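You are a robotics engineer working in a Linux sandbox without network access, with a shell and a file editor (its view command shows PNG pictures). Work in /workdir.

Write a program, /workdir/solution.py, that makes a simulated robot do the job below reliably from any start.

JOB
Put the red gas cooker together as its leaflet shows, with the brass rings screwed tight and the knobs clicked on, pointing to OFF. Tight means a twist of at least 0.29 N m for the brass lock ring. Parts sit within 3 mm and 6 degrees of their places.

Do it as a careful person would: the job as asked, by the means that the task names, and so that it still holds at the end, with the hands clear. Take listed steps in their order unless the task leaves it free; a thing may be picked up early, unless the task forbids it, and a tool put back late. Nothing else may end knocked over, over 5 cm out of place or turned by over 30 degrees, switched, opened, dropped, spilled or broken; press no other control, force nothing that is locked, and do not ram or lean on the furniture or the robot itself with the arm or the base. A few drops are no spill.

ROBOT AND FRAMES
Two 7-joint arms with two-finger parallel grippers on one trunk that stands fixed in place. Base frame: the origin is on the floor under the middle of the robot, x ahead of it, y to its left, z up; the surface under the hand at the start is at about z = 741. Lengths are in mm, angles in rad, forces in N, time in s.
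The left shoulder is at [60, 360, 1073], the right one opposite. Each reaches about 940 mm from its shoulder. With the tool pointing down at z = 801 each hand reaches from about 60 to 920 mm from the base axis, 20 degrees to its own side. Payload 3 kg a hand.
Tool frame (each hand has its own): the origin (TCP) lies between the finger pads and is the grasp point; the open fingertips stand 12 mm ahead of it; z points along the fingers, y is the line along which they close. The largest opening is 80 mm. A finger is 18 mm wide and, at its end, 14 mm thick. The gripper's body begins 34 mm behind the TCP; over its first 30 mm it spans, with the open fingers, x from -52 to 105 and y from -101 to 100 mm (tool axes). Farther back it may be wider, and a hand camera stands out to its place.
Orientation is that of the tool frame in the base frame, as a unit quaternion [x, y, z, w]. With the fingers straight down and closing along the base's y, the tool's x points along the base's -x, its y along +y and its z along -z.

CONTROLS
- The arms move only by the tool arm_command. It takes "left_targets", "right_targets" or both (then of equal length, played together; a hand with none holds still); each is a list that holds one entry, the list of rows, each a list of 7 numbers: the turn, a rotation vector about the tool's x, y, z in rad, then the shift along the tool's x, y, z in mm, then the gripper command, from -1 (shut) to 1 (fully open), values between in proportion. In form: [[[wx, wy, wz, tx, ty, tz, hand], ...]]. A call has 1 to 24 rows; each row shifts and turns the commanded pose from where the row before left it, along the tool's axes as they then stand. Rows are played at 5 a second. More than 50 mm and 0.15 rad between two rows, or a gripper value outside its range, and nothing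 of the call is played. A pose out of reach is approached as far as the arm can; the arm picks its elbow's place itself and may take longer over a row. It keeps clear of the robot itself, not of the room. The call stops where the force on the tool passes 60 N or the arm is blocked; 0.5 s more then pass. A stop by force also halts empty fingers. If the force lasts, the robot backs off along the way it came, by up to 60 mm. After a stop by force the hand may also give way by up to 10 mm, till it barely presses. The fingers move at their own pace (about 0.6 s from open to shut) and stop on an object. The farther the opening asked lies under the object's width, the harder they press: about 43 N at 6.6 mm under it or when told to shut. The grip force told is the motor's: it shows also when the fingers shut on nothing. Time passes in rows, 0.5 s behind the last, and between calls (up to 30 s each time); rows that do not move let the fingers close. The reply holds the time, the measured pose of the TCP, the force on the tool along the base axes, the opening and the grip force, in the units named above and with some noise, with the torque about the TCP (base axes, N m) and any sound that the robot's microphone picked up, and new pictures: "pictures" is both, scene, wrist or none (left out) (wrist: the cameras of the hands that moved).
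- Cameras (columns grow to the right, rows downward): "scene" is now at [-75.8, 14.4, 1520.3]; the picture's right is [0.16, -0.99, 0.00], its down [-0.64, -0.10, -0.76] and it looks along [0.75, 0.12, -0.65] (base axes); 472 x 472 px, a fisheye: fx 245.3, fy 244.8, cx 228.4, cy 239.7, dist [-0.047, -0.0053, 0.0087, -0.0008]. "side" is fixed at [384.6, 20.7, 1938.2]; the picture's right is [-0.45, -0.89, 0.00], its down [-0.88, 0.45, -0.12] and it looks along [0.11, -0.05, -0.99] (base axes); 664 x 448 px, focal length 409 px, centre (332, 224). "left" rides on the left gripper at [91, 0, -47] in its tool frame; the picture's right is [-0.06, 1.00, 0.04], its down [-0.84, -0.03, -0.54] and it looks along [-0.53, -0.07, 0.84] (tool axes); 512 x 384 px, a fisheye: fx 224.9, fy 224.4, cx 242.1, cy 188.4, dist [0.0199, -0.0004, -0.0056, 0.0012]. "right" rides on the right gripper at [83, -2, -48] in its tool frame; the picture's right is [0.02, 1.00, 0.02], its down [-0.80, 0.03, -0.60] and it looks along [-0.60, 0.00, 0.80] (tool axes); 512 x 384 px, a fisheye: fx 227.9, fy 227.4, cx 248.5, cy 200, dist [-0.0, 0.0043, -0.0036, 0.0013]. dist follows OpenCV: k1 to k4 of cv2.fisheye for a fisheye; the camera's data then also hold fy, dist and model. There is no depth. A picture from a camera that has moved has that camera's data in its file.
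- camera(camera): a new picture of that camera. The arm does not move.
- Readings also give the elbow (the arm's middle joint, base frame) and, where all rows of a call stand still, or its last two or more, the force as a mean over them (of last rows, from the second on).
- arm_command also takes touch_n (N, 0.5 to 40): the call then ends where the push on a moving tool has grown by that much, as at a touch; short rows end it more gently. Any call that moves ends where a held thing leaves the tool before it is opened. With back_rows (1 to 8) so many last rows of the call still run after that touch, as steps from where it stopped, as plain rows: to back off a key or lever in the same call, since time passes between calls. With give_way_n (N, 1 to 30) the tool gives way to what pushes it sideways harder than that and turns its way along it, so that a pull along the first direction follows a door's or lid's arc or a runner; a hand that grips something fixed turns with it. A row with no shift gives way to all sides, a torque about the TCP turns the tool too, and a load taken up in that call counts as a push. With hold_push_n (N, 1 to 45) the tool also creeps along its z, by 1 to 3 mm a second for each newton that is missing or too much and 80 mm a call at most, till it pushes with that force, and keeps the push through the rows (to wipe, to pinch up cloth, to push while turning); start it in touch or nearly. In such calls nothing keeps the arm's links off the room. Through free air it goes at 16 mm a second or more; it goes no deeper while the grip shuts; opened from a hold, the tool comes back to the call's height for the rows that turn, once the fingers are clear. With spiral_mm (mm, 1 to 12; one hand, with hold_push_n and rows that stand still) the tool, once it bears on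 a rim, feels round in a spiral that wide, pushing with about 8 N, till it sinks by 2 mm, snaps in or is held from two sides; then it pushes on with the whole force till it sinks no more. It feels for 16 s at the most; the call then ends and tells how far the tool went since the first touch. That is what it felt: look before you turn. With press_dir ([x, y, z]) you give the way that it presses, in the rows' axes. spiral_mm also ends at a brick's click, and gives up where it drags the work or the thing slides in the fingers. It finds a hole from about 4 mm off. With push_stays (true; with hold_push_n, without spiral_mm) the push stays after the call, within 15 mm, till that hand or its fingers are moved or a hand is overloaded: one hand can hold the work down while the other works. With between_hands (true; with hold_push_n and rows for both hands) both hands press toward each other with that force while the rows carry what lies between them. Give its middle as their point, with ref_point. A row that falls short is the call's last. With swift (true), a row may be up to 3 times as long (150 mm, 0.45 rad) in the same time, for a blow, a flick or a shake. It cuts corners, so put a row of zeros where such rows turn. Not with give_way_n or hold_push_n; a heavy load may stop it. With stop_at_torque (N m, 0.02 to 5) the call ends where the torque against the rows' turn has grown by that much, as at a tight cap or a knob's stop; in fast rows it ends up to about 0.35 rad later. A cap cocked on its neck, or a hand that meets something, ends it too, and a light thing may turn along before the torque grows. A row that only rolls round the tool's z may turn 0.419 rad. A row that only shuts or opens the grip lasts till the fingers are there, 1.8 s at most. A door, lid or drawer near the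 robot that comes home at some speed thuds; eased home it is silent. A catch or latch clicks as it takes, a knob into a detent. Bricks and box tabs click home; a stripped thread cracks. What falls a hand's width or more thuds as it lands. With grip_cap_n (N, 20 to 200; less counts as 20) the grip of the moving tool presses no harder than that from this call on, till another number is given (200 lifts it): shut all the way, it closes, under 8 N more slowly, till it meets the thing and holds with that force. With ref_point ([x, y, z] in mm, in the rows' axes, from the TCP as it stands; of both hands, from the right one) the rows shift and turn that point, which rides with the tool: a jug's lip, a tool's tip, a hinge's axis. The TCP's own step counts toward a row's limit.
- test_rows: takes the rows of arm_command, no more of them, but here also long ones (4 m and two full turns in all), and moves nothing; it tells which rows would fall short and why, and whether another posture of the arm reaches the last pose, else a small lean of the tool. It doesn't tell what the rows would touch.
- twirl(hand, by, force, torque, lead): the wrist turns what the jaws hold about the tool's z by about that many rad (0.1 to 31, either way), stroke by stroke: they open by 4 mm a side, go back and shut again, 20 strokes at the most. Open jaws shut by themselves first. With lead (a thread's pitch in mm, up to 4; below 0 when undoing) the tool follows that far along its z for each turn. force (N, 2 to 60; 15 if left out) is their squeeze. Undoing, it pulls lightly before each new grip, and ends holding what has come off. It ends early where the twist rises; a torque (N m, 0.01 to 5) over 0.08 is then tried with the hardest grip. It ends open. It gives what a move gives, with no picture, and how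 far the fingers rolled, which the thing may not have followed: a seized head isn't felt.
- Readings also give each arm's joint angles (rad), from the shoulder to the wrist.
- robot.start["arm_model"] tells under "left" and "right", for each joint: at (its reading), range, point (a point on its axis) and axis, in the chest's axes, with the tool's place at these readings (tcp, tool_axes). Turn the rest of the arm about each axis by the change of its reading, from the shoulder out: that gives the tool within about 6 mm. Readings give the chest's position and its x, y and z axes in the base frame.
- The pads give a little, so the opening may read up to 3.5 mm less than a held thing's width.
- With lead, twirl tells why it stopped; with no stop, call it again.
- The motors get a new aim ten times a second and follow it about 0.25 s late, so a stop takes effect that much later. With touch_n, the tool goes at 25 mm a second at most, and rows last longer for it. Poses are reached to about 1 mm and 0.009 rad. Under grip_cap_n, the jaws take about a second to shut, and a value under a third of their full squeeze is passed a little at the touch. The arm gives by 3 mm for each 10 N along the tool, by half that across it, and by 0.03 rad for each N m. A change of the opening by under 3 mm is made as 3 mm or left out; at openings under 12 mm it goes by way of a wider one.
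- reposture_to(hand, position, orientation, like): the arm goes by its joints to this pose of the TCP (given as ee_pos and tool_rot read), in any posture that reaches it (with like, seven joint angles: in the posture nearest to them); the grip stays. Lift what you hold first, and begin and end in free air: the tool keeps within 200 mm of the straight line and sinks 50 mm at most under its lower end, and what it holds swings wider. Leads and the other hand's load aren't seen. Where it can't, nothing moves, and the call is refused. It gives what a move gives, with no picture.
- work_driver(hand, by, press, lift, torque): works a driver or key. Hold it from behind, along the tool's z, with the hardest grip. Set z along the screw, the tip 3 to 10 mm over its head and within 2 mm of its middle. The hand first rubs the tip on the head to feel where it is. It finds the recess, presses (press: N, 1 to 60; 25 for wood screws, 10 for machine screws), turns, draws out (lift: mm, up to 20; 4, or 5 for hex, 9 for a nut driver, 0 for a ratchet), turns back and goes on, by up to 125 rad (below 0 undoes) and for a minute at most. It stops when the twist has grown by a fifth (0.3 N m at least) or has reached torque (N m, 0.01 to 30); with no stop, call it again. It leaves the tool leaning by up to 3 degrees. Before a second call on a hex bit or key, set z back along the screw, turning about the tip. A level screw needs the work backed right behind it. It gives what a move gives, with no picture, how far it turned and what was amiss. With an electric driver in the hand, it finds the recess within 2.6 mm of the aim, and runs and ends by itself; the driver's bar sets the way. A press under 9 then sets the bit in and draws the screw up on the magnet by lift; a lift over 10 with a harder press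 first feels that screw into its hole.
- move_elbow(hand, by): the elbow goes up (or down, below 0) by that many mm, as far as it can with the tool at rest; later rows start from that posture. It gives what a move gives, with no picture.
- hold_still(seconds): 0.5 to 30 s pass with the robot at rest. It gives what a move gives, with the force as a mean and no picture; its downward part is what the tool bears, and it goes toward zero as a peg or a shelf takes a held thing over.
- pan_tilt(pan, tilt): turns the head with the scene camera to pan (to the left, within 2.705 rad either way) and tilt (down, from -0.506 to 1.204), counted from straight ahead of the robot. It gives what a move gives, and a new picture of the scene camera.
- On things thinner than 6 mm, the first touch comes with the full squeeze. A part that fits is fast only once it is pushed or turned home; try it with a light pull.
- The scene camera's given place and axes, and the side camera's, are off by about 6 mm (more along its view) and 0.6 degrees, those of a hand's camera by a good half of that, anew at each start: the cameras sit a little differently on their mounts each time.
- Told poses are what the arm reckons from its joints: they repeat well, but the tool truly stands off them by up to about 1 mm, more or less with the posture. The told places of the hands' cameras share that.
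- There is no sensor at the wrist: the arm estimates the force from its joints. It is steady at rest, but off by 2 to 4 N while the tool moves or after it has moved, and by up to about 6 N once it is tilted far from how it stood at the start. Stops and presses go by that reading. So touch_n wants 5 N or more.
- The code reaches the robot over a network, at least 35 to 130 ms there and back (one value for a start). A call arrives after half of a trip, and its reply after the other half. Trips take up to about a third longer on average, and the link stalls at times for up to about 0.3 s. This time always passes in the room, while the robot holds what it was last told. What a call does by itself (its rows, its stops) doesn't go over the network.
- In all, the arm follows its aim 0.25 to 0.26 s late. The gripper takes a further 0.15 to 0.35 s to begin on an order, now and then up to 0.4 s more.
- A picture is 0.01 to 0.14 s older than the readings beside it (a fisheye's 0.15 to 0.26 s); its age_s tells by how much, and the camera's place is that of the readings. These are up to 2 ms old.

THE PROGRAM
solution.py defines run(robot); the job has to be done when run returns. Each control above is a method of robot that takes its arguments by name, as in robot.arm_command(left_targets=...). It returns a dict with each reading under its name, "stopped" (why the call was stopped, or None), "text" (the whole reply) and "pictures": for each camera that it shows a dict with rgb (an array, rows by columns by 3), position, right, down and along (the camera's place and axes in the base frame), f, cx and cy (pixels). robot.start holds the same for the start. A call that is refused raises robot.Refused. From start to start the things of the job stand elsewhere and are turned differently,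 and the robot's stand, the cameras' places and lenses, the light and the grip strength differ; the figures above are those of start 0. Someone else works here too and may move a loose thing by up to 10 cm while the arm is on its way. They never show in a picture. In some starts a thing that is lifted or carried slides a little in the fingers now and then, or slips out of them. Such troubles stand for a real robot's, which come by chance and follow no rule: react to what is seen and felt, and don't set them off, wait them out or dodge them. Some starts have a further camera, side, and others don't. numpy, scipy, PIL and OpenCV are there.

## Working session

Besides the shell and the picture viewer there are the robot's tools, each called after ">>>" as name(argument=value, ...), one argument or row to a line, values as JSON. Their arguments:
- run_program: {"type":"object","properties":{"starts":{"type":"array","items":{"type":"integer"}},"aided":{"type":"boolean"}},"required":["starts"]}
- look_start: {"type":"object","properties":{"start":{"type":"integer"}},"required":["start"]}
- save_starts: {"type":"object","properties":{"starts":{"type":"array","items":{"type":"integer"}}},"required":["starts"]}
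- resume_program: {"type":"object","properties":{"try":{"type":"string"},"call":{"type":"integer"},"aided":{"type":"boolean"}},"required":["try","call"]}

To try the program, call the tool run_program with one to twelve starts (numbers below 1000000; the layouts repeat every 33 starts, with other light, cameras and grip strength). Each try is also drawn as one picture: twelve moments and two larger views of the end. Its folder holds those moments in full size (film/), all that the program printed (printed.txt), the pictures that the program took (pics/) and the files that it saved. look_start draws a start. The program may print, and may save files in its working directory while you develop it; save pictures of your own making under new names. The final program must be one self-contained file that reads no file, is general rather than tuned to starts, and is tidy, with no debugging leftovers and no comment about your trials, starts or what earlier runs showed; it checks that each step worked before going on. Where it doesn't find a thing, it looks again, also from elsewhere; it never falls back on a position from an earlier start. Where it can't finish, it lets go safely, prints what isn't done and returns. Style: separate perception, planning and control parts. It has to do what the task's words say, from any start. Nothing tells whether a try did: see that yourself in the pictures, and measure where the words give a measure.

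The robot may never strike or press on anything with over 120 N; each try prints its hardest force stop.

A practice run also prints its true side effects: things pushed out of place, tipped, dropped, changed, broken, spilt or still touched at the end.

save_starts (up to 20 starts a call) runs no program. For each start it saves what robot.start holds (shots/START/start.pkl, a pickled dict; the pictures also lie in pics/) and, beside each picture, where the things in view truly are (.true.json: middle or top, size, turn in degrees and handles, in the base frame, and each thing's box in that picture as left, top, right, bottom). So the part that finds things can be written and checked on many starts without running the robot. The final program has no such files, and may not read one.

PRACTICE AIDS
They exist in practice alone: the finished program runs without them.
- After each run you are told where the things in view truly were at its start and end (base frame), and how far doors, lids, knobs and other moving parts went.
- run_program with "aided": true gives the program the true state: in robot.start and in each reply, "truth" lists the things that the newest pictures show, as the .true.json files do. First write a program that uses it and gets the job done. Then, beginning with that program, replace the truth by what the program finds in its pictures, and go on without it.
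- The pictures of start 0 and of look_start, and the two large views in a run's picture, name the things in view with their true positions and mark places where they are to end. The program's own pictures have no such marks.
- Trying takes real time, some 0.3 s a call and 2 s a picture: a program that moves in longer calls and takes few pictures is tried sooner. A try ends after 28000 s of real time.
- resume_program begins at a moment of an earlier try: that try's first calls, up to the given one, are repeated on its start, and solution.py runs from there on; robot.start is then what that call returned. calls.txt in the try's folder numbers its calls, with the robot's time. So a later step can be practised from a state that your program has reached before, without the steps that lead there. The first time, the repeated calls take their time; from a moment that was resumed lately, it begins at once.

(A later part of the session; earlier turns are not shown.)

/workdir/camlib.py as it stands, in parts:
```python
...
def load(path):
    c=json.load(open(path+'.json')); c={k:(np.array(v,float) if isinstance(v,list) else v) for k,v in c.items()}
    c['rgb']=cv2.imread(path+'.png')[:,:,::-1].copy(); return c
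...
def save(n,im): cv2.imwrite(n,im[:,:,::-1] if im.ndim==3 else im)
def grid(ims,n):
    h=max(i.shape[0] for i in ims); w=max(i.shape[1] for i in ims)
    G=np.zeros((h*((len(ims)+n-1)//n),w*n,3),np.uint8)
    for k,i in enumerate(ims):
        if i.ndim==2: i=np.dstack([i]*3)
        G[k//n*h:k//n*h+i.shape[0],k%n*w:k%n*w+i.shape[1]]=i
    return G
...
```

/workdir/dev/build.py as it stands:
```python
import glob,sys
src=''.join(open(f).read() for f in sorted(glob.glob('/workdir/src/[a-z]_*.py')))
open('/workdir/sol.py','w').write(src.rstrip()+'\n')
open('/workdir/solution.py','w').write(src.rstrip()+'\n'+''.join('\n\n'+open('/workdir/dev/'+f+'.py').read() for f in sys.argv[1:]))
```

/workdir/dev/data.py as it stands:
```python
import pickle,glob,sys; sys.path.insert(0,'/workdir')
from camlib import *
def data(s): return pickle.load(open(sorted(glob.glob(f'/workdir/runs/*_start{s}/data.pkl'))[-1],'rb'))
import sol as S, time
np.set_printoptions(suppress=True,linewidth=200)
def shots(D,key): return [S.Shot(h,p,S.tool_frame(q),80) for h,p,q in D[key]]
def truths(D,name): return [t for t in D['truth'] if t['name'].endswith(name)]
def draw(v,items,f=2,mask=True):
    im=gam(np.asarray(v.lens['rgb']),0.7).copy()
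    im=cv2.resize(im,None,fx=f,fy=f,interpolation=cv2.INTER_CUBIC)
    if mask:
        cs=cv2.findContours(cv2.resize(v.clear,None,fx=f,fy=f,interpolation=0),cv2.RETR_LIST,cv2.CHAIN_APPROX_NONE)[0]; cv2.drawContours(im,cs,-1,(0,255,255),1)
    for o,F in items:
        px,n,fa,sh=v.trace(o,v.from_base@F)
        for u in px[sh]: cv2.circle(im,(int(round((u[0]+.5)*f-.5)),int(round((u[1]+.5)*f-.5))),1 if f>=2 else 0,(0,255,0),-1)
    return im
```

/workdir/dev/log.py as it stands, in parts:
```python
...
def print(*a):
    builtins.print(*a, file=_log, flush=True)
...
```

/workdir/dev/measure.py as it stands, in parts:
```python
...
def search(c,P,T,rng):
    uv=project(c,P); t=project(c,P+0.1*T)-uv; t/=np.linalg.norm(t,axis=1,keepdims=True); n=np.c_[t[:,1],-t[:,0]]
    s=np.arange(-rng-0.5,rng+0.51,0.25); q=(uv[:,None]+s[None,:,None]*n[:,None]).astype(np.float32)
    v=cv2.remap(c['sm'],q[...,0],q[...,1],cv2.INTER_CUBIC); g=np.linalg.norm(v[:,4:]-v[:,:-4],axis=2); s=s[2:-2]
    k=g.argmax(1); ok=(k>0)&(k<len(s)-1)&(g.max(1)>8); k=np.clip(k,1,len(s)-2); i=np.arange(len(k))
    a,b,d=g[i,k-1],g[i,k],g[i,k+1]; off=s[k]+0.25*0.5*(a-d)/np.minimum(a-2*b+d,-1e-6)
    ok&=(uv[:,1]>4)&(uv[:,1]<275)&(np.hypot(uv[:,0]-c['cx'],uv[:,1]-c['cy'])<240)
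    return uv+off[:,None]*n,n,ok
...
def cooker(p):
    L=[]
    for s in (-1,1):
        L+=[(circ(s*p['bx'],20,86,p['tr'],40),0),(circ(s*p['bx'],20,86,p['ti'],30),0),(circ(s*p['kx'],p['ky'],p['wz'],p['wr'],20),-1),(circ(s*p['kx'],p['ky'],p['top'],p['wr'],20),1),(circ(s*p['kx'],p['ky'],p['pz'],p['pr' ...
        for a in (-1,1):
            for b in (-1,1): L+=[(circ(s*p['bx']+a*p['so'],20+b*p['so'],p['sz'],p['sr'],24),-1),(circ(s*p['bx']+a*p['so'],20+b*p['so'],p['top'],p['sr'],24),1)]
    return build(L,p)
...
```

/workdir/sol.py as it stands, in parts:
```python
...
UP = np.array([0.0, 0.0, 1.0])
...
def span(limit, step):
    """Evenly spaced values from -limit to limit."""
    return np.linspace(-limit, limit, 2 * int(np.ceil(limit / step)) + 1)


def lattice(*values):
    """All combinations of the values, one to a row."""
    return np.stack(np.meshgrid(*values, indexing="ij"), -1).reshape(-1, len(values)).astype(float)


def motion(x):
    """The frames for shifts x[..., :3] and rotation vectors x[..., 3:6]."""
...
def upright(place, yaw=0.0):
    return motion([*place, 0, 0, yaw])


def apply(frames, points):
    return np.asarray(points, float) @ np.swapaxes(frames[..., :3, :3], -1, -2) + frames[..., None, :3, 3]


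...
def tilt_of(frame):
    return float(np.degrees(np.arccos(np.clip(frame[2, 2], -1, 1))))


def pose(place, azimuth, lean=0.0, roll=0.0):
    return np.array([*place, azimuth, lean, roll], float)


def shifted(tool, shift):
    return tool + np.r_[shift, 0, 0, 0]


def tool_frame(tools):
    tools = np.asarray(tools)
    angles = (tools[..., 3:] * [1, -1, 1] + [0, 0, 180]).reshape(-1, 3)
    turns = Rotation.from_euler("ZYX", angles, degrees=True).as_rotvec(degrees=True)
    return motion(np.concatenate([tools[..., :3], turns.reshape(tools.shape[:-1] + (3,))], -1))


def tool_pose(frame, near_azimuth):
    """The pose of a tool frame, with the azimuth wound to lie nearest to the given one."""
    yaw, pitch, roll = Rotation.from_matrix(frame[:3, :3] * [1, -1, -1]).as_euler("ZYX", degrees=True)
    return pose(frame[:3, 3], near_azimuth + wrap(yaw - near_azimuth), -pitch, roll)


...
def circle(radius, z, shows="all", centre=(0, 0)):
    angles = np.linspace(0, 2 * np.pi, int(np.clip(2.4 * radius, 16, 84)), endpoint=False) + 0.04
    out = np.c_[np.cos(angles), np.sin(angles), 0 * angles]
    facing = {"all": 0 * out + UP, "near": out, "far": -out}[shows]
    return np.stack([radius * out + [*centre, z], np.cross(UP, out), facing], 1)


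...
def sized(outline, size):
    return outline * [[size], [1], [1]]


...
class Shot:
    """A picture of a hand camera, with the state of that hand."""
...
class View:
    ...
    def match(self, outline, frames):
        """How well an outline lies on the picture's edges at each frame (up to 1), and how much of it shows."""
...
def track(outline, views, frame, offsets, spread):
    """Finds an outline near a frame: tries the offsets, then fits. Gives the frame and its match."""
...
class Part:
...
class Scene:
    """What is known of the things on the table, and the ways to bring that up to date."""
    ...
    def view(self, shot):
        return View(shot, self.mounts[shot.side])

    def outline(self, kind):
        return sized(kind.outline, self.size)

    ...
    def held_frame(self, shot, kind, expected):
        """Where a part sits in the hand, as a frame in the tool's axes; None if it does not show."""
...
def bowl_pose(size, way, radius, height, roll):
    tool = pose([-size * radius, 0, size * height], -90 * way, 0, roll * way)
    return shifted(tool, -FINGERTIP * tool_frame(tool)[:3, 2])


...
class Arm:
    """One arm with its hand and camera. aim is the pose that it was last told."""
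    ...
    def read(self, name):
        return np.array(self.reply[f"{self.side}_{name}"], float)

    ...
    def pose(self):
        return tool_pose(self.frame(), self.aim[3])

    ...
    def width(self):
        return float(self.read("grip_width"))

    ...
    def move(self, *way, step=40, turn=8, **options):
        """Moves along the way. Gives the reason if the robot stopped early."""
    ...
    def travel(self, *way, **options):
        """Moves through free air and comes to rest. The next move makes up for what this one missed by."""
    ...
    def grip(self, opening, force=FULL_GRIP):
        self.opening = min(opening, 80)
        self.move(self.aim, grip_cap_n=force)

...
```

```bash
cd /workdir && cat > dev/ring.py <<'E'
import sys,re
for f in sys.argv[2:]:
    print('==',f); out=[]; prev=None; tot=0
    for l in open(f'/workdir/runs/{f}/log.txt'):
        if l.startswith('PICK lock'): out.append('\nRING'); tot=0
        m=re.match(r'\s+([\d.]+) (\w) to \[(.*?)\] e \[(.*?)\] F \[(.*?)\] Tz (\S+) w',l)
        if not m: continue
        to,e,F=([float(x) for x in m[i].split()] for i in (3,4,5)); az=to[3]+e[3]
        if 'stop_at_torque' in l:
            tot+=prev-az; th=re.search(r"torque': ([\d.]+)",l)[1]
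            out.append(f"{'T' if float(th)>0.5 else ''}{prev-az:.0f}{'!' if 'stopped' in l else ''}({F[2]:.0f},{pT:.2f}>{m[6]})"+(f'@{tot:.0f}' if 'stopped' in l else ''))
        prev=az; pT=float(m[6])
    print(' '.join(out[:int(sys.argv[1])]))
E
python dev/ring.py 45 021_start35 021_start36 021_start37 021_start39; python dev/ring.py 70 021_start51; grep -B8 "^TROUBLE the drip bowl stopped" runs/021_start35/log.txt | cut -c1-170;  grep -B7 "^TROUBLE the left arm was" runs/021_start40/log.txt | cut -c1-150
```

```text
== 021_start35

RING 
RING 150(6,-0.16>-0.04) 150(6,-0.09>0.07) 150(6,0.00>0.08) 150(8,0.02>-0.02) 150(7,0.02>-0.15) 150(6,-0.05>0.09) 97!(1,-0.20>0.02)@995 T9(9,-0.18>-0.16) 150(8,-0.10>-0.1) 75(10,-0.15>-0.25) 28!(-0,-0.02>-0.45)@1256 T1!(-0,0.14>0.08)@1257 T2!(-1,0.17>0.21)@1259
== 021_start36

RING 
RING 150(6,0.09>0.0) 150(8,-0.03>0.03) 150(7,-0.02>0.1) 150(6,-0.11>-0.04) 150(6,0.00>0.06) 150(9,0.00>-0.03) 34!(2,-0.18>-0.06)@932 T9(5,-0.12>0.12) 75(9,-0.02>0.02) 75(7,-0.02>0.09) 44!(-1,-0.02>-0.23)@1135 T3!(-2,0.25>-0.4)@1138 T3!(-1,-0.04>0.37)@1141
== 021_start37

RING 75(9,0.21>-0.01) 75(10,-0.22>0.08) 75(11,0.10>0.05) 75(7,0.07>0.02) 75(6,-0.08>-0.09) 75(8,-0.03>0.09) 75(9,-0.17>0.03) 75(10,-0.04>-0.04) 75(10,-0.18>0.05) 75(10,-0.18>0.03) 75(8,-0.16>0.18) 75(10,-0.02>0.09) 75(9,-0.01>0.06) 75(8,-0.06>-0.07) 75(7,-0.10>-0.05) 75(8,0.01>0.04) 20!(0,-0.14>-0.1)@1220 T9(6,-0.05>0.15) 3!(0,-0.26>-0.06)@1232 T9(5,-0.11>0.06) 6!(2,-0.18>-0.24)@1247 T9(7,0.15>0.02) 6!(2,-0.12>0.01)@1262 T9(8,0.01>0.07) 6!(0,-0.30>-0.07)@1277 T9(7,-0.07>0.15) 7!(1,-0.01>-0.18)@1292 T9(8,-0.04>0.24) 8!(-0,-0.12>0.07)@1308 T9(9,0.09>0.09) 7!(0,-0.19>-0.15)@1324 T9(7,0.06>0.18) 7!(-0,-0.17>-0.11)@1341 T1!(-2,-0.09>0.02)@1342 T9(8,0.06>0.18) 7!(-1,-0.17>-0.2)@1358 T9(9,-0.21>0.2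) 7!(-0,-0.31>-0.2)@1374 T9(8,-0.07>0.18) 8!(0,-0.02>0.23)@1391 T9(9,0.02>0.14) 7!(0,-0.27>0.05)@1407 T9(8,0.03>0.22) 8!(2,-0.12>0.18)@1423
== 021_start39

RING 
RING 150(9,0.18>0.08) 150(8,0.11>0.05) 150(6,0.07>0.16) 150(9,0.14>0.12) 150(9,0.15>0.25) 150(7,0.11>0.01) 150(7,0.16>0.15) 29!(-2,0.20>-0.31)@1078 T3!(-1,-0.24>0.41)@1081 T0!(0,0.19>0.45)@1081
== 021_start51

RING 45(8,-0.06>-0.01) 45(6,-0.04>-0.22) 45(5,-0.23>-0.14) 45(4,-0.07>-0.14) 45(4,-0.32>-0.16) 45(2,-0.16>-0.23) 45(8,-0.10>-0.29) 45(9,-0.17>-0.1) 45(6,0.06>-0.25) 45(5,-0.19>-0.14) 45(7,-0.02>-0.14) 45(8,-0.12>-0.08) 45(6,-0.18>-0.12) 45(6,-0.19>-0.09) 45(8,0.00>-0.11) 45(8,-0.29>-0.19) 45(7,-0.03>-0.13) 45(6,-0.07>-0.11) 45(6,-0.15>-0.05) 45(7,-0.06>-0.22) 32!(-0,-0.02>-0.77)@930 T1!(-0,-0.12>-0.5)@931 T0!(-1,-0.20>-0.21)@931 
RING 75(7,-0.09>0.24) 75(8,-0.03>0.13) 75(6,-0.17>0.17) 75(6,-0.13>0.03) 75(8,-0.16>0.04) 75(8,-0.21>0.1) 75(8,-0.03>-0.04) 75(9,-0.24>-0.2) 75(8,-0.26>-0.07) 75(8,-0.03>-0.01) 75(8,-0.02>0.01) 75(7,-0.20>0.09) 28!(-1,-0.27>-0.13)@928 T6!(-1,-0.05>0.62)@934 T-0!(-1,-0.40>-0.82)@934
  HELD [0.58, 0.61] [0.0 0.0 -2.8 0.3 2.2 -0.1] tilt 2.2 TRUE d[2.1 0.3 -3.8] yaw -24.0 tilt 2
  COOKER True [0.79] [-1.0 -0.4 -0.1 -0.0 -0.0 0.2]
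   146.1 r to [739.6 -93.0 857.0 -90.2 0.3 39.7] e [-0.1 -0.0 -0.2 0.0 -0.0 -0.0] F [0.6 -0.5 -0.1] Tz -0.21 w 3.1/0   
   shot 21
  HELD [0.62, 0.62] [-1.1 -0.9 -0.1 0.2 -1.2 -0.8] tilt 1.2 TRUE d[2.9 1.2 -0.7] yaw -23.0 tilt 0
  COOKER True [0.76] [-0.3 0.0 0.1 -0.0 -0.0 0.1]
   148.6 r to [740.9 -92.8 849.3 -89.3 0.4 38.5] e [0.4 -0.3 0.3 0.1 -0.2 0.2] F [-1.4 -2.3 0.4] Tz -0.16 w 3.1/0   
   150.5 r to [740.9 -92.8 812.4 -89.3 0.4 38.5] e [-1.1 0.1 27.9 -0.1 0.1 -0.0] F [-2.2 -1.3 -0.8] Tz -0.35 w 3.1/0 {'touch_n': 8}  stopped in row 7 (right hand): the fo
TROUBLE the drip bowl stopped 26 mm over its seat
   241.7 l to [583.0 168.4 760.0 233.9 0.0 -14.0] e [-0.4 0.3 0.5 -0.0 -0.1 0.1] F [-1.8 -0.3 -0.2] Tz -0.08 w 16.7/17 {'touch_n': 8}  
   243.7 l to [583.0 168.4 760.0 233.9 0.0 -14.0] e [0.1 -0.5 1.0 -0.1 0.2 -0.4] F [-0.5 0.2 2.1] Tz -0.13 w 4.8/0 {'grip_cap_n': 26}  
   246.0 l to [584.9 167.0 761.5 233.9 0.0 -26.0] e [-0.1 -0.1 1.3 0.2 0.0 -0.1] F [-0.1 1.1 -0.6] Tz -0.21 w 2.9/0   
   247.8 l to [586.4 165.9 778.2 233.9 0.0 -36.0] e [-0.2 0.1 0.2 0.2 0.1 0.1] F [-2.5 -0.6 -3.1] Tz -0.26 w 1.9/0   
   249.0 l to [586.4 165.9 778.2 233.9 0.0 -36.0] e [0.1 0.0 0.1 0.1 0.2 0.2] F [-2.6 -0.7 -3.3] Tz -0.25 w 1.7/0 {'grip_cap_n': 200}  
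   250.4 l to [586.4 165.9 808.2 233.9 0.0 -36.0] e [-0.3 0.1 -0.1 0.2 0.1 0.1] F [-1.0 -1.3 -3.8] Tz -0.32 w 1.7/0   
   252.3 l to [586.4 166.2 788.0 233.9 0.0 -37.5] e [0.1 -0.2 0.1 -0.1 -0.1 -0.1] F [-0.6 -0.7 -1.8] Tz -0.21 w 0.0/0   stopped in row 7 (left hand): 
TROUBLE the left arm was stopped: stopped in row 7 (left hand): the held thing left the tool; the commanded pose is now the measured one
```

```bash
cd /workdir && n=$(grep -n "torque grew" runs/021_start37/log.txt | head -1 | cut -d: -f1); sed -n "$((n-3)),$((n+14))p" runs/021_start37/log.txt | cut -c1-150; grep -n "heard\|60 N\|blocked" runs/021_start37/log.txt | cut -c1-260 | head -5; grep -B12 "SEAT lock" runs/021_start37/log.txt | cut -c1-150; awk '$0 ~ /arm_command/' runs/021_start37/calls.txt | sed -n '180,182p'; python - <<'E'
import pickle,sys
for s in range(33,45):
    pass
E
grep -c . runs/021_start37/calls.txt
```

```text
   362.3 l to [802.5 26.2 822.9 39.8 22.0 0.0] e [-0.2 0.8 0.1 0.2 0.4 0.1] F [-2.1 -0.3 0.4] Tz -0.11 w 53.0/53  q[0.2 1.2 0.5 0.9 -1.0 1.1 -1.6] 
   364.2 l to [802.3 27.0 823.0 40.0 22.4 0.1] e [0.2 -0.2 0.2 -0.1 0.1 -0.0] F [-1.9 -0.9 0.0] Tz -0.09 w 43.1/0 {'grip_cap_n': 36}  
   365.2 l to [802.3 27.0 817.0 40.0 22.4 0.1] e [0.2 -0.2 6.2 -0.1 0.3 0.1] F [-7.3 2.3 10.4] Tz -0.14 w 43.1/0   
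   367.4 l to [802.3 27.0 816.6 -35.0 22.4 0.1] e [-0.2 -0.7 6.4 55.1 0.3 0.1] F [-3.0 -0.3 0.3] Tz -0.1 w 43.1/0 {'stop_at_torque': 0.33}  stopped in
   368.4 l to [802.1 26.3 823.0 20.2 22.7 0.2] e [0.9 -0.2 -0.5 0.6 0.0 0.1] F [-1.9 -1.7 2.2] Tz 0.07 w 53.0/53 {'grip_cap_n': 200}  
   369.4 l to [802.5 26.2 822.8 21.1 22.0 0.0] e [0.6 -0.1 -0.1 0.2 -0.0 0.1] F [-2.5 0.5 -0.2] Tz 0.03 w 53.0/53  q[0.1 1.2 0.6 1.1 -1.1 0.9 -1.8] 
   371.1 l to [803.1 26.1 822.7 21.3 21.9 0.1] e [-0.1 0.3 -0.2 -0.1 0.0 0.0] F [-2.1 1.2 -0.4] Tz -0.07 w 43.3/0 {'grip_cap_n': 200}  
   372.1 l to [803.1 26.1 816.7 21.3 21.9 0.1] e [-0.1 0.3 5.8 -0.1 0.0 0.0] F [-5.8 3.1 8.5] Tz -0.05 w 43.3/0   
   376.0 l to [803.1 26.1 816.7 12.3 21.9 0.1] e [0.9 0.0 4.1 0.2 0.4 -0.1] F [-1.1 -1.9 5.7] Tz 0.15 w 42.6/0 {'stop_at_torque': 0.55}  
   376.8 l to [803.1 26.1 822.7 12.3 21.9 0.1] e [0.9 0.0 -1.9 0.1 0.3 -0.1] F [2.5 -3.9 0.0] Tz 0.11 w 42.6/0  q[0.1 1.2 0.6 1.1 -1.1 0.9 -2.0] 
   378.4 l to [803.1 26.1 822.7 12.3 21.9 0.1] e [0.9 0.0 -1.9 0.0 0.2 -0.1] F [-2.4 -1.3 0.0] Tz 0.2 w 53.6/53 {'grip_cap_n': 200}  
   380.0 l to [802.5 26.2 822.8 39.8 22.0 0.0] e [-0.1 0.1 0.2 0.1 0.3 -0.1] F [-1.9 0.3 -0.3] Tz -0.06 w 53.6/53  q[0.2 1.2 0.5 0.9 -1.0 1.1 -1.6] 
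   381.7 l to [802.4 26.3 823.0 40.0 22.3 -0.1] e [0.0 0.1 0.0 -0.3 0.0 0.2] F [-2.2 1.3 0.6] Tz -0.28 w 42.2/0 {'grip_cap_n': 36}  
   382.7 l to [802.4 26.3 817.0 40.0 22.3 -0.1] e [0.0 0.1 6.0 -0.4 0.0 0.1] F [-6.9 3.8 9.3] Tz -0.26 w 42.2/0   
   383.8 l to [802.4 26.3 816.6 -35.0 22.3 -0.1] e [0.3 0.3 5.9 71.2 0.0 -0.2] F [0.1 -1.3 0.5] Tz -0.06 w 42.0/0 {'stop_at_torque': 0.33}  stopped in
   385.0 l to [802.7 26.6 822.5 36.2 22.3 -0.4] e [0.0 -0.2 -0.1 0.6 -0.1 0.0] F [-2.4 -0.3 0.1] Tz 0.02 w 52.8/53 {'grip_cap_n': 200}  
   386.2 l to [802.5 26.2 822.8 21.1 22.0 0.0] e [-0.1 0.2 -0.4 0.5 -0.3 -0.2] F [-2.6 -1.9 0.6] Tz 0.03 w 52.8/53  q[0.1 1.2 0.6 1.1 -1.0 0.9 -1.8] 
   387.9 l to [802.4 26.4 822.4 21.6 21.7 -0.2] e [0.1 -0.1 0.2 0.0 0.0 0.0] F [-2.2 -1.0 1.8] Tz 0.15 w 43.3/0 {'grip_cap_n': 200}  
91:   150.2 l to [744.6 37.2 822.4 78.6 0.1 -40.5] e [-0.6 0.3 0.4 -0.5 -0.1 0.1] F [-2.0 -0.2 1.1] Tz 0.03 w 13.1/14 {'grip_cap_n': 200}  stopped in row 1 (left hand): the force on the tool passed its limit at 60 N (the readings are from after the stop); the 
   2367.3 l to [802.4 26.8 820.4 27.9 22.4 -0.3] e [0.0 0.0 -0.1 0.0 0.0 0.0] F [-1.1 -0.7 1.1] Tz 0.11 w 53.0/53 {'grip_cap_n': 200}  
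   2368.3 l to [802.5 26.2 822.1 21.1 22.0 0.0] e [0.6 -0.0 0.8 -0.1 -0.1 0.0] F [-2.6 -0.5 -1.2] Tz 0.0 w 53.0/53  q[0.4 1.1 0.2 1.1 -0.6 0.8 -2.0] 
   2370.0 l to [803.1 26.2 822.9 21.0 21.9 0.0] e [0.0 0.4 -0.1 0.2 0.0 0.1] F [-0.6 0.1 -0.9] Tz -0.12 w 42.8/0 {'grip_cap_n': 200}  
   2370.9 l to [803.1 26.2 816.9 21.0 21.9 0.0] e [0.0 0.4 5.8 0.3 0.1 0.0] F [-5.0 2.9 8.2] Tz 0.02 w 42.8/0   
   2372.9 l to [803.1 26.2 816.9 12.0 21.9 0.0] e [0.2 0.4 5.6 7.6 0.1 0.0] F [-0.8 -0.8 -0.4] Tz 0.07 w 42.9/0 {'stop_at_torque': 0.55}  stopped in r
   2373.9 l to [803.3 26.6 816.5 19.6 22.0 0.1] e [0.0 0.0 6.0 0.1 0.1 -0.0] F [-3.5 0.7 7.7] Tz 0.08 w 42.9/0   
   2375.4 l to [803.3 26.6 816.5 10.6 22.0 0.1] e [0.0 0.0 5.9 8.3 0.1 0.0] F [-2.3 -2.7 2.5] Tz 0.22 w 42.9/0 {'stop_at_torque': 0.55}  stopped in ro
   2376.6 l to [803.3 26.6 822.4 18.9 22.1 0.1] e [0.0 0.0 -0.2 0.0 0.0 0.0] F [-1.7 -3.5 1.2] Tz 0.21 w 54.0/54 {'grip_cap_n': 200}  
   2378.2 l to [803.3 26.6 847.4 18.9 22.1 0.1] e [0.5 0.1 -0.3 0.0 0.0 0.0] F [-2.2 0.3 -0.5] Tz 0.01 w 54.0/54   
   2380.0 l to [803.8 26.7 877.1 18.9 22.1 0.1] e [-0.2 0.1 0.0 0.0 0.0 0.0] F [-1.9 -1.7 -1.2] Tz 0.03 w 80.0/80   
   shot 27
  COOKER True [0.71] [0.8 -0.1 -0.0 -0.0 0.0 0.7]
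  SEAT lock ring left [0.73] [-0.3 -0.2 -0.1 -0.1 0.1 -0.0] TRUE d[-0.3 -0.4 -0.3] yaw -77.0 tilt 0
214 376.0 s arm_command
215 376.8 s arm_command
216 378.4 s arm_command
1698
```

```bash
cd /workdir && grep -n "369.4" runs/021_start37/calls.txt; cat > dev/exp_ring.py <<'E'
def run(robot):
    a = Arm(robot, "left"); a.aim[3] = 21; a.aim = a.pose(); a.opening = 53
    home = pose([802.5, 26.2, 822.8], 21, 22)
    def yaws():
        T = robot.camera(camera="left")["truth"]
        return [t["yaw"] for t in T if t["name"] == "gas cooker" or "lock" in t["name"] and t["centre"][0] > 700]
    def trial(pace, th, shut, bear=6, dz=0, az=0, sign=1):
        a.grip(53); a.travel(home + [0, 0, dz, az, 0, 0])
        if shut: a.grip(0)
        w, gf = a.width(), float(a.read("gripper_force"))
        if bear and shut: a.move(shifted(a.aim, -bear * UP), step=3)
        z = a.pose()[3]; t0 = a.read("torque")[2]
        s = a.move(a.aim - [0, 0, 0, 12 * sign, 0, 0], turn=pace, stop_at_torque=th)
        out = f"{th}:{z - a.pose()[3]:.0f}{'!' if s else ''}({t0:.2f}>{a.read('torque')[2]:.2f}" + (f",{w}>{a.width()},{gf:.0f})" if shut else ")")
        if not s and bear and shut: a.move(shifted(a.aim, bear * UP))
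        return out
    print(yaws())
    for pace in (0.6, 2.5):
        print("free", pace, [trial(pace, th, False) for th in (0.12, 0.2, 0.26, 0.33)])
    for pace, bear in ((0.6, 6), (2.5, 6), (6, 6), (2.5, 0), (2.5, 3)):
        print("shut", pace, bear, [trial(pace, th, True, bear) for th in (0.35, 0.45, 0.55, 0.7, 0.9)], yaws())
    for az in (-8, -16, -24, 8):
        print("az", az, [trial(2.5, th, True, 6, 0, az) for th in (0.45, 0.55, 0.7, 0.9)])
    print("low", [trial(2.5, th, True, 6, -2) for th in (0.45, 0.55, 0.7, 0.9)], yaws())
    print("undo", [(trial(1, th, True, 6, 0, 0, -1), yaws()) for th in (0.25, 0.35, 0.45, 0.55)])
E
python dev/build.py exp_ring
```

```text
211:211 369.4 s arm_command
```

>>> resume_program(
  try="runs/021_start37",
  call=211,
  aided=true,
)

```text
start 37: the program ran to its end; ended at 812 s after 309 calls; force stops 1, the hardest at 60 N; side effects: cooker lock1 is still touched; picture: runs/022_start37/film.png
truly, at the start (base frame, mm): gas cooker middle [764.0, -66.0, 787.0], turned -101.0 degrees; drip bowl middle [535.0, 243.0, 752.0], turned -179.0 degrees; large flame spreader middle [546.0, -101.0, 757.0], turned -13.0 degrees; large burner cover middle [589.0, 35.0, 751.0], turned 114.0 degrees; round pot stand middle [770.0, 277.0, 776.0], turned -95.0 degrees; drip bowl middle [565.0, -393.0, 752.0], turned 113.0 degrees; small flame spreader middle [444.0, 45.0, 757.0], turned -168.0 degrees; small burner cover middle [604.0, 170.0, 751.0], turned -44.0 degrees; round pot stand middle [740.0, -395.0, 776.0], turned -166.0 degrees; brass lock ring middle [443.0, -52.0, 752.0], turned -70.0 degrees; cooker knob middle [452.0, -113.0, 759.0], turned 50.0 degrees; brass lock ring middle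 [533.0, 92.0, 752.0], turned 129.0 degrees; cooker knob middle [527.0, -184.0, 759.0], turned -56.0 degrees; thumb nut middle [705.0, 393.0, 752.0], turned 91.0 degrees; brass dome middle [635.0, 425.0, 754.0], turned 92.0 degrees; thumb nut middle [679.0, 472.0, 752.0], turned 86.0 degrees
truly, at the end (base frame, mm): gas cooker middle [764.0, -66.0, 787.0], turned -101.0 degrees; drip bowl middle [803.0, 25.0, 807.0], turned 10.0 degrees; large flame spreader middle [546.0, -101.0, 757.0], turned -13.0 degrees; large burner cover middle [589.0, 35.0, 751.0], turned 114.0 degrees; round pot stand middle [770.0, 277.0, 776.0], turned -95.0 degrees; drip bowl middle [768.0, -147.0, 807.0], turned -119.0 degrees; small flame spreader middle [444.0, 45.0, 757.0], turned -168.0 degrees; small burner cover middle [604.0, 170.0, 751.0], turned -44.0 degrees; round pot stand middle [740.0, -395.0, 776.0], turned -166.0 degrees; brass lock ring middle [443.0, -52.0, 752.0], turned -70.0 degrees; cooker knob middle [452.0, -113.0, 759.0], turned 50.0 degrees; brass lock ring middle [802.0, 26.0, 810.0], turned -164.0 degrees; cooker knob middle [527.0, -184.0, 759.0], turned -56.0 degrees; gas cooker leaflet middle [995.0, -76.0, 877.0], turned -95.0 degrees; iron bridge middle [873.0, 387.0, 750.0], turned -84.0 degrees; thumb nut middle [705.0, 393.0, 752.0], turned 91.0 degrees
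[-101.0, -157.0]
free 0.6 ['0.12:12(0.12>0.01)', '0.2:12(-0.04>-0.03)', '0.26:12(-0.11>0.11)', '0.33:12(-0.02>-0.02)']
free 2.5 ['0.12:12(-0.10>-0.21)', '0.2:12(-0.16>-0.06)', '0.26:12(-0.11>-0.15)', '0.33:12(-0.15>-0.22)']
shut 0.6 6 ['0.35:12(-0.12>-0.07,43.3>42.2,32)', '0.45:12(-0.13>-0.07,43.3>42.2,32)', '0.55:12(-0.09>0.06,43.1>42.0,32)', '0.7:12(-0.12>-0.05,42.9>42.2,33)', '0.9:12(0.06>0.04,43.3>42.2,32)'] [-101.0, -158.0]
shut 2.5 6 ['0.35:12(-0.04>-0.03,43.1>42.2,32)', '0.45:12(-0.11>-0.03,43.3>42.2,32)', '0.55:13(-0.04>-0.12,43.1>42.4,32)', '0.7:12(-0.21>-0.22,43.1>42.4,31)', '0.9:12(0.19>-0.06,43.1>42.4,32)'] [-101.0, -159.0]
shut 6 6 ['0.35:12(-0.26>-0.03,43.3>42.4,32)', '0.45:12(-0.04>0.03,43.1>42.4,32)', '0.55:12(-0.06>-0.01,43.3>42.6,32)', '0.7:12(0.01>0.07,43.1>42.4,32)', '0.9:12(-0.05>-0.19,43.1>42.4,32)'] [-101.0, -159.0]
shut 2.5 0 ['0.35:12(0.11>-0.11,43.3>42.4,32)', '0.45:12(-0.06>-0.06,43.1>42.2,33)', '0.55:12(-0.19>-0.24,43.1>42.2,32)', '0.7:12(-0.06>-0.11,43.3>42.4,33)', '0.9:12(-0.19>-0.05,43.3>42.4,32)'] [-101.0, -159.0]
shut 2.5 3 ['0.35:12(0.00>-0.18,43.1>42.4,33)', '0.45:12(-0.08>-0.11,43.1>42.4,31)', '0.55:12(-0.26>0.00,43.3>42.4,32)', '0.7:12(-0.06>-0.09,43.1>42.4,32)', '0.9:12(-0.27>0.02,43.1>42.2,32)'] [-101.0, -159.0]
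az -8 ['0.45:10!(-0.11>-0.43,42.8>42.2,32)', '0.55:11(-0.08>0.40,42.9>42.2,32)', '0.7:11(-0.01>0.34,42.9>42.2,32)', '0.9:11(-0.17>0.46,42.9>42.2,32)']
az -16 ['0.45:3!(-0.09>0.04,42.2>42.0,32)', '0.55:5!(-0.15>0.14,42.2>42.2,32)', '0.7:5!(-0.09>0.23,42.2>42.2,31)', '0.9:11(0.08>0.59,42.2>42.9,32)']
az -24 ['0.45:4!(0.07>0.04,42.6>42.9,32)', '0.55:12(0.19>0.27,42.6>43.3,32)', '0.7:12(0.15>0.25,42.4>43.3,32)', '0.9:12(0.15>0.26,42.4>43.3,32)']
az 8 ['0.45:2!(0.02>-0.01,42.2>42.6,32)', '0.55:2!(-0.01>-0.07,42.2>42.6,32)', '0.7:12(0.09>0.36,42.2>43.3,32)', '0.9:12(-0.06>0.32,42.2>43.3,32)']
low ['0.45:12(-0.02>0.13,43.1>43.1,32)', '0.55:11(0.03>0.30,43.1>42.9,32)', '0.7:12(0.11>0.10,43.1>43.1,32)', '0.9:12(0.09>0.30,43.1>43.1,32)'] [-101.0, -164.0]
undo [('0.25:-11!(-0.20>-0.15,42.9>42.0,32)', [-101.0, -164.0]), ('0.35:-11!(-0.03>0.21,42.9>42.0,32)', [-101.0, -164.0]), ('0.45:-11!(-0.14>-0.38,42.9>42.0,32)', [-101.0, -164.0]), ('0.55:-11(-0.17>-0.60,43.1>42.2,32)', [-101.0, -164.0])]
```

```bash
cd /workdir/dev && cat >> data.py <<'E'
KINDS={k.name:k for k,_ in S.PLACES}
def rec(run,n):
    d=pickle.load(open(f'/workdir/runs/{run}/s{n:03d}.pkl','rb')); h,p,T,o=d['shot']; p['rgb']=cv2.imdecode(p['rgb'],1); st=d['scene']; sc=None
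    if st:
        sc=S.Scene(st['cooker'],st['size'],st['mounts']); sc.leaflet=st['leaflet']; sc.parts=[S.Part(KINDS[a],b,c,e) for a,b,c,e in st['parts']]
    return S.Shot(h,p,T,o),sc,d['truth']
def events(pattern,tag):
    for f in sorted(glob.glob(f'/workdir/runs/{pattern}/log.txt')):
        n=0; pick=''
        for l in open(f):
            if l.startswith('   shot'): n=int(l.split()[1])
            if l.startswith('PICK'): pick=l
            if l.strip().startswith(tag): yield f.split('/')[-2],n,pick,l
def true_of(T,name,p):
    T=[t for t in T if t['name'].endswith(name)]
    return min(T,key=lambda t:np.linalg.norm(np.array(t['centre'])-p[:3])) if T else None
E
cat > t_bowl.py <<'E'
from data import *
ims=[]
for run,n,pick,l in events('021_*','HELD'):
    if 'bowl' not in pick: continue
    sh,sc,T=rec(run,n); way=np.sign(S.tool_pose(sh.tool,0)[5]); H=np.linalg.inv(S.tool_frame(S.bowl_pose(sc.size,way,*S.BOWL_LEVEL)))
    N=sh.tool@H; t=true_of(T,'bowl',N[:3,3]); c=S.apply(np.linalg.inv(N),[t['centre']])[0]-[0,0,6.9*sc.size]
    G=sc.held_frame(sh,S.BOWL,H); E=np.linalg.inv(H)@G
    print(run,n,sh.side[0],way,round(sc.size,3),sh.opening,'true',c.round(1),t['tilt'],round(S.tilt_of(N),1),'est',E[:3,3].round(1),S.Rotation.from_matrix(E[:3,:3]).as_rotvec(degrees=True).round(1))
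    if (run[-2:],n) in (('35',17),('35',21),('36',17),('51',21)): ims.append(draw(sc.view(sh),[(sc.outline(S.BOWL),sh.tool@G)],2,False)[60:660,100:900])
save('/workdir/v/a.png',grid(ims,2))
E
python t_bowl.py
```

```text
021_start35 16 l 1.0 0.999 2.8 true [ 1.6 -0.9 -4.6] 2 0.1 est [ 0.3 -0.9 -2.9] [ 0.6  2.3 -1. ]
021_start35 17 l 1.0 0.999 2.8 true [ 2.1 -1.1 -4.8] 0 2.4 est [ 0.2 -0.9 -2.9] [ 0.5  2.4 -0.9]
021_start35 20 r 1.0 0.999 3.1 true [ 2.1  0.4 -3.5] 2 0.1 est [ 0.   0.  -2.8] [ 0.3  2.2 -0.1]
021_start35 21 r 1.0 0.999 3.1 true [ 2.1  0.2 -3.6] 0 2.2 est [-2.3 -1.2 -2.2] [-0.3  0.8 -0.9]
021_start35 22 r 1.0 0.999 3.1 true [ 2.  -1.9 -3.1] 2 0.1 est [-0.2 -1.6 -2.6] [-0.9  2.2 -1.1]
021_start35 24 r 1.0 0.999 3.1 true [ 1.2  0.2 -3.5] 2 0.2 est [ 0.2  0.1 -2.6] [0.2 1.6 0. ]
021_start35 25 r 1.0 0.999 3.1 true [ 1.6  0.2 -3.4] 0 1.6 est [-2.  -1.  -2.1] [ 0.3  0.8 -0.9]
021_start36 16 l -1.0 0.961 1.5 true [ 1.1  0.8 -2.4] 1 0.5 est [ 0.7  0.8 -1.5] [-0.1  1.2  0.7]
021_start36 17 l -1.0 0.961 1.5 true [ 0.7  0.2 -2.4] 0 0.9 est [ 0.5  0.7 -1.6] [-0.3  1.4  0.7]
021_start36 20 r -1.0 0.961 1.5 true [ 1.2  1.7 -4.1] 1 0.3 est [ 0.4  1.2 -2.2] [-0.2  1.8  1.1]
021_start36 21 r -1.0 0.961 1.5 true [ 1.9  1.3 -3.1] 0 1.7 est [ 1.5  0.7 -2.1] [0.1 2.4 0.6]
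021_start37 16 r 1.0 0.972 3.2 true [ 0.7 -0.8 -2.6] 2 0.2 est [ 0.4  0.2 -2.3] [ 0.7  2.2 -0.1]
021_start37 17 r 1.0 0.972 3.2 true [ 1.1 -1.  -2.3] 1 2.4 est [ 0.5  0.3 -2.5] [0.6 2.3 0. ]
021_start37 20 l -1.0 0.972 3.2 true [ 2.4  0.4 -4.6] 3 0.4 est [ 0.6  0.8 -4.3] [0.1 3.1 0.6]
021_start37 21 l -1.0 0.972 3.2 true [ 2.1  0.2 -4.4] 0 2.8 est [ 1.6  0.1 -4.9] [-0.1  2.8 -0. ]
021_start39 16 l -1.0 1.066 2.9 true [ 1.9  0.4 -4.2] 2 0.2 est [ 0.8  1.  -3. ] [-0.1  1.7  0.8]
021_start39 17 l -1.0 1.066 2.9 true [ 1.6  0.6 -3.4] 0 1.7 est [ 0.6  0.7 -2.8] [-0.2  1.7  0.6]
021_start39 20 l -1.0 1.066 2.9 true [ 1.9  0.  -3.5] 2 0.5 est [ 0.3  0.5 -2.9] [-0.1  1.7  0.4]
021_start39 21 l -1.0 1.066 2.9 true [ 1.6 -0.1 -3.8] 0 1.9 est [ 1.3 -0.1 -2.9] [ 0.4  2.4 -0.2]
021_start40 16 l -1.0 0.988 2.5 true [ 1.6  2.3 -4.4] 3 0.3 est [ 1.2  1.7 -3.3] [0.3 3.3 1.3]
021_start40 18 l -1.0 0.988 2.1 true [ 1.8  2.1 -3.9] 2 0.2 est [ 1.1  1.1 -3.1] [-0.1  3.   0.9]
021_start40 20 l -1.0 0.988 1.9 true [ 1.9  1.8 -3.9] 2 0.1 est [ 1.2  1.1 -3. ] [0.5 2.7 0.8]
021_start40 22 l -1.0 0.988 1.7 true [ 2.   1.1 -5.1] 3 0.1 est [ 1.2  0.9 -3.8] [1.  3.7 0.4]
021_start40 24 l -1.0 0.988 1.7 true [ 2.1  0.7 -5.6] 3 0.2 est [ 1.   0.7 -4.4] [1.  4.  0.2]
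021_start40 27 r 1.0 0.988 2.9 true [ 1.9 -0.2 -4.2] 2 0.2 est [-0.2  0.5 -3.3] [-0.2  2.2  0.5]
021_start40 28 r 1.0 0.988 2.9 true [ 2.2 -0.6 -4.5] 0 2.5 est [-0.5 -1.  -2.6] [-1.   2.9 -0.6]
021_start40 39 r 1.0 0.988 3.0 true [ 1.1 -1.6 -4.3] 2 0.1 est [ 0.7  0.2 -3.2] [-0.4  2.8  0.3]
021_start40 40 r 1.0 0.988 3.0 true [ 1.7 -0.6 -3.7] 1 2.8 est [ 0.2 -0.7 -3.5] [ 0.2  2.1 -0.6]
021_start51 16 r 1.0 1.053 3.5 true [ 1.9 -1.6 -8. ] 6 0.3 est [-1.  -3.  -6.6] [-1.6  4.5 -1.5]
021_start51 17 r 1.0 1.053 3.5 true [ 2.6 -0.8 -8.8] 1 4.9 est [-0.1 -2.3 -7.6] [-1.4  4.2 -1.2]
021_start51 20 l -1.0 1.053 3.5 true [ 2.4  1.7 -3.5] 2 0.3 est [ 1.2  1.4 -3. ] [0.6 2.8 0.9]
021_start51 21 l -1.0 1.053 3.5 true [ 2.2  1.9 -2.5] 1 2.9 est [ 1.1  1.9 -3. ] [0.3 2.2 1.5]
```

View /workdir/v/a.png

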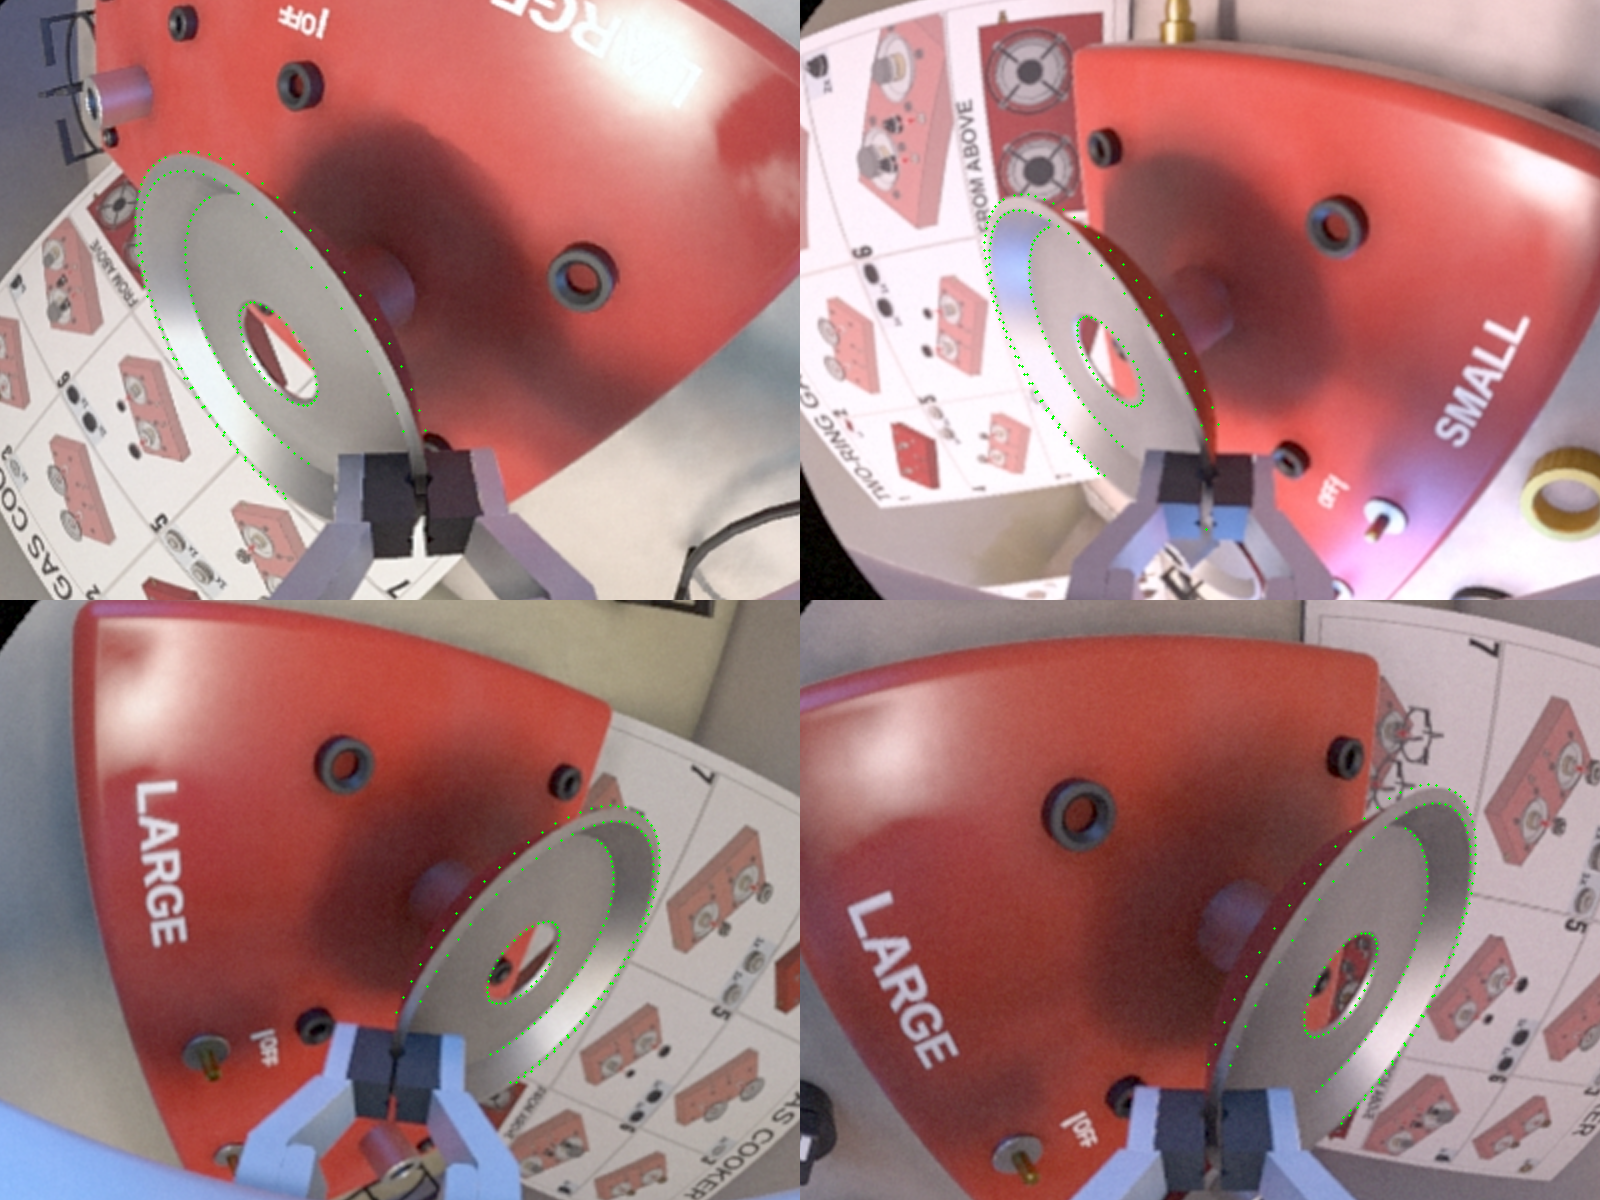

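```bash
cd /workdir/dev && cat > t_prof.py <<'E'
from data import *
from scipy.optimize import least_squares
# joint fit: circles of the bowl (r,z) and each shot's pose, tied loosely to the truth
obs=[]
for tag in ('HELD','PART','SEAT'):
  for run,n,pick,l in events('021_*',tag):
    if 'bowl' not in pick or 'False' in l: continue
    sh,sc,T=rec(run,n); v=sc.view(sh); k=sc.size
    if tag=='HELD':
        way=np.sign(S.tool_pose(sh.tool,0)[5]); H=np.linalg.inv(S.tool_frame(S.bowl_pose(k,way,*S.BOWL_LEVEL))); F=sh.tool@H@S.motion([0,0,0,0,2.4,0])
        t=true_of(T,'bowl',F[:3,3]); F[:3,3]=t['centre']-6.9*k*F[:3,2]
    else:
        t=true_of(T,'bowl',sh.tool[:3,3]); F=S.upright([*t['centre'][:2],sc.table if tag=='PART' else sc.cooker[2,3]])
    obs.append((tag,v,F,k))
R=np.arange(40,64,0.25); Z=np.arange(-2,18,0.25); ims=[]
hole=S.circle(16.5,2.4,'near')
for tags in (('HELD',),('PART','SEAT')):
  for shows in ('near','far'):
    M=0;N=0
    for tag,v,F,k in obs:
        if tag not in tags: continue
        F,q=S.track(S.sized(np.r_[S.circle(16.5,2.4),S.circle(46.5,2.4,'far')],k),[v],F,S.lattice(*[S.span(1,1)]*3,[0],[0],[0]),[.3,.3,.3]+([1,1,.01] if tag=='HELD' else [.01]*3))
        c=S.circle(50,0,shows); G=S.lattice(Z,R); fr=np.array([np.diag([r/50*k,r/50*k,1,1]) for z,r in G]); fr[:,2,3]=G[:,0]*k
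        M=M+v.match(c,F@fr)[0].reshape(len(Z),len(R)); N+=1
    M/=N; pk=(M==cv2.dilate(M,np.ones((7,7))))&(M>0.4); print(tags,shows,[(R[j],Z[i],round(M[i,j],2)) for i,j in zip(*np.nonzero(pk))].__repr__().replace('np.float64',''))
    ims.append(cv2.applyColorMap(cv2.resize((M[::-1].clip(0,1)*255).astype(np.uint8),None,fx=4,fy=4),cv2.COLORMAP_JET)[...,::-1])
save('/workdir/v/a.png',grid(ims,2))
E
python t_prof.py
```

```text
('HELD',) near [((47.0), (0.0), (0.54)), ((48.0), (0.75), (0.54)), ((46.75), (5.25), (0.63)), ((54.0), (10.0), (0.74)), ((58.75), (13.5), (0.76))]
('HELD',) far [((46.0), (2.5), (0.79)), ((58.25), (13.0), (0.79)), ((54.75), (14.0), (0.81))]
('PART', 'SEAT') near [((53.25), (-1.25), (0.63)), ((57.0), (-1.0), (0.64)), ((45.5), (-0.5), (0.74)), ((55.25), (13.25), (0.79)), ((59.25), (13.75), (0.89))]
('PART', 'SEAT') far [((46.75), (2.0), (0.72)), ((59.25), (12.25), (0.86)), ((55.25), (14.5), (0.84))]
```

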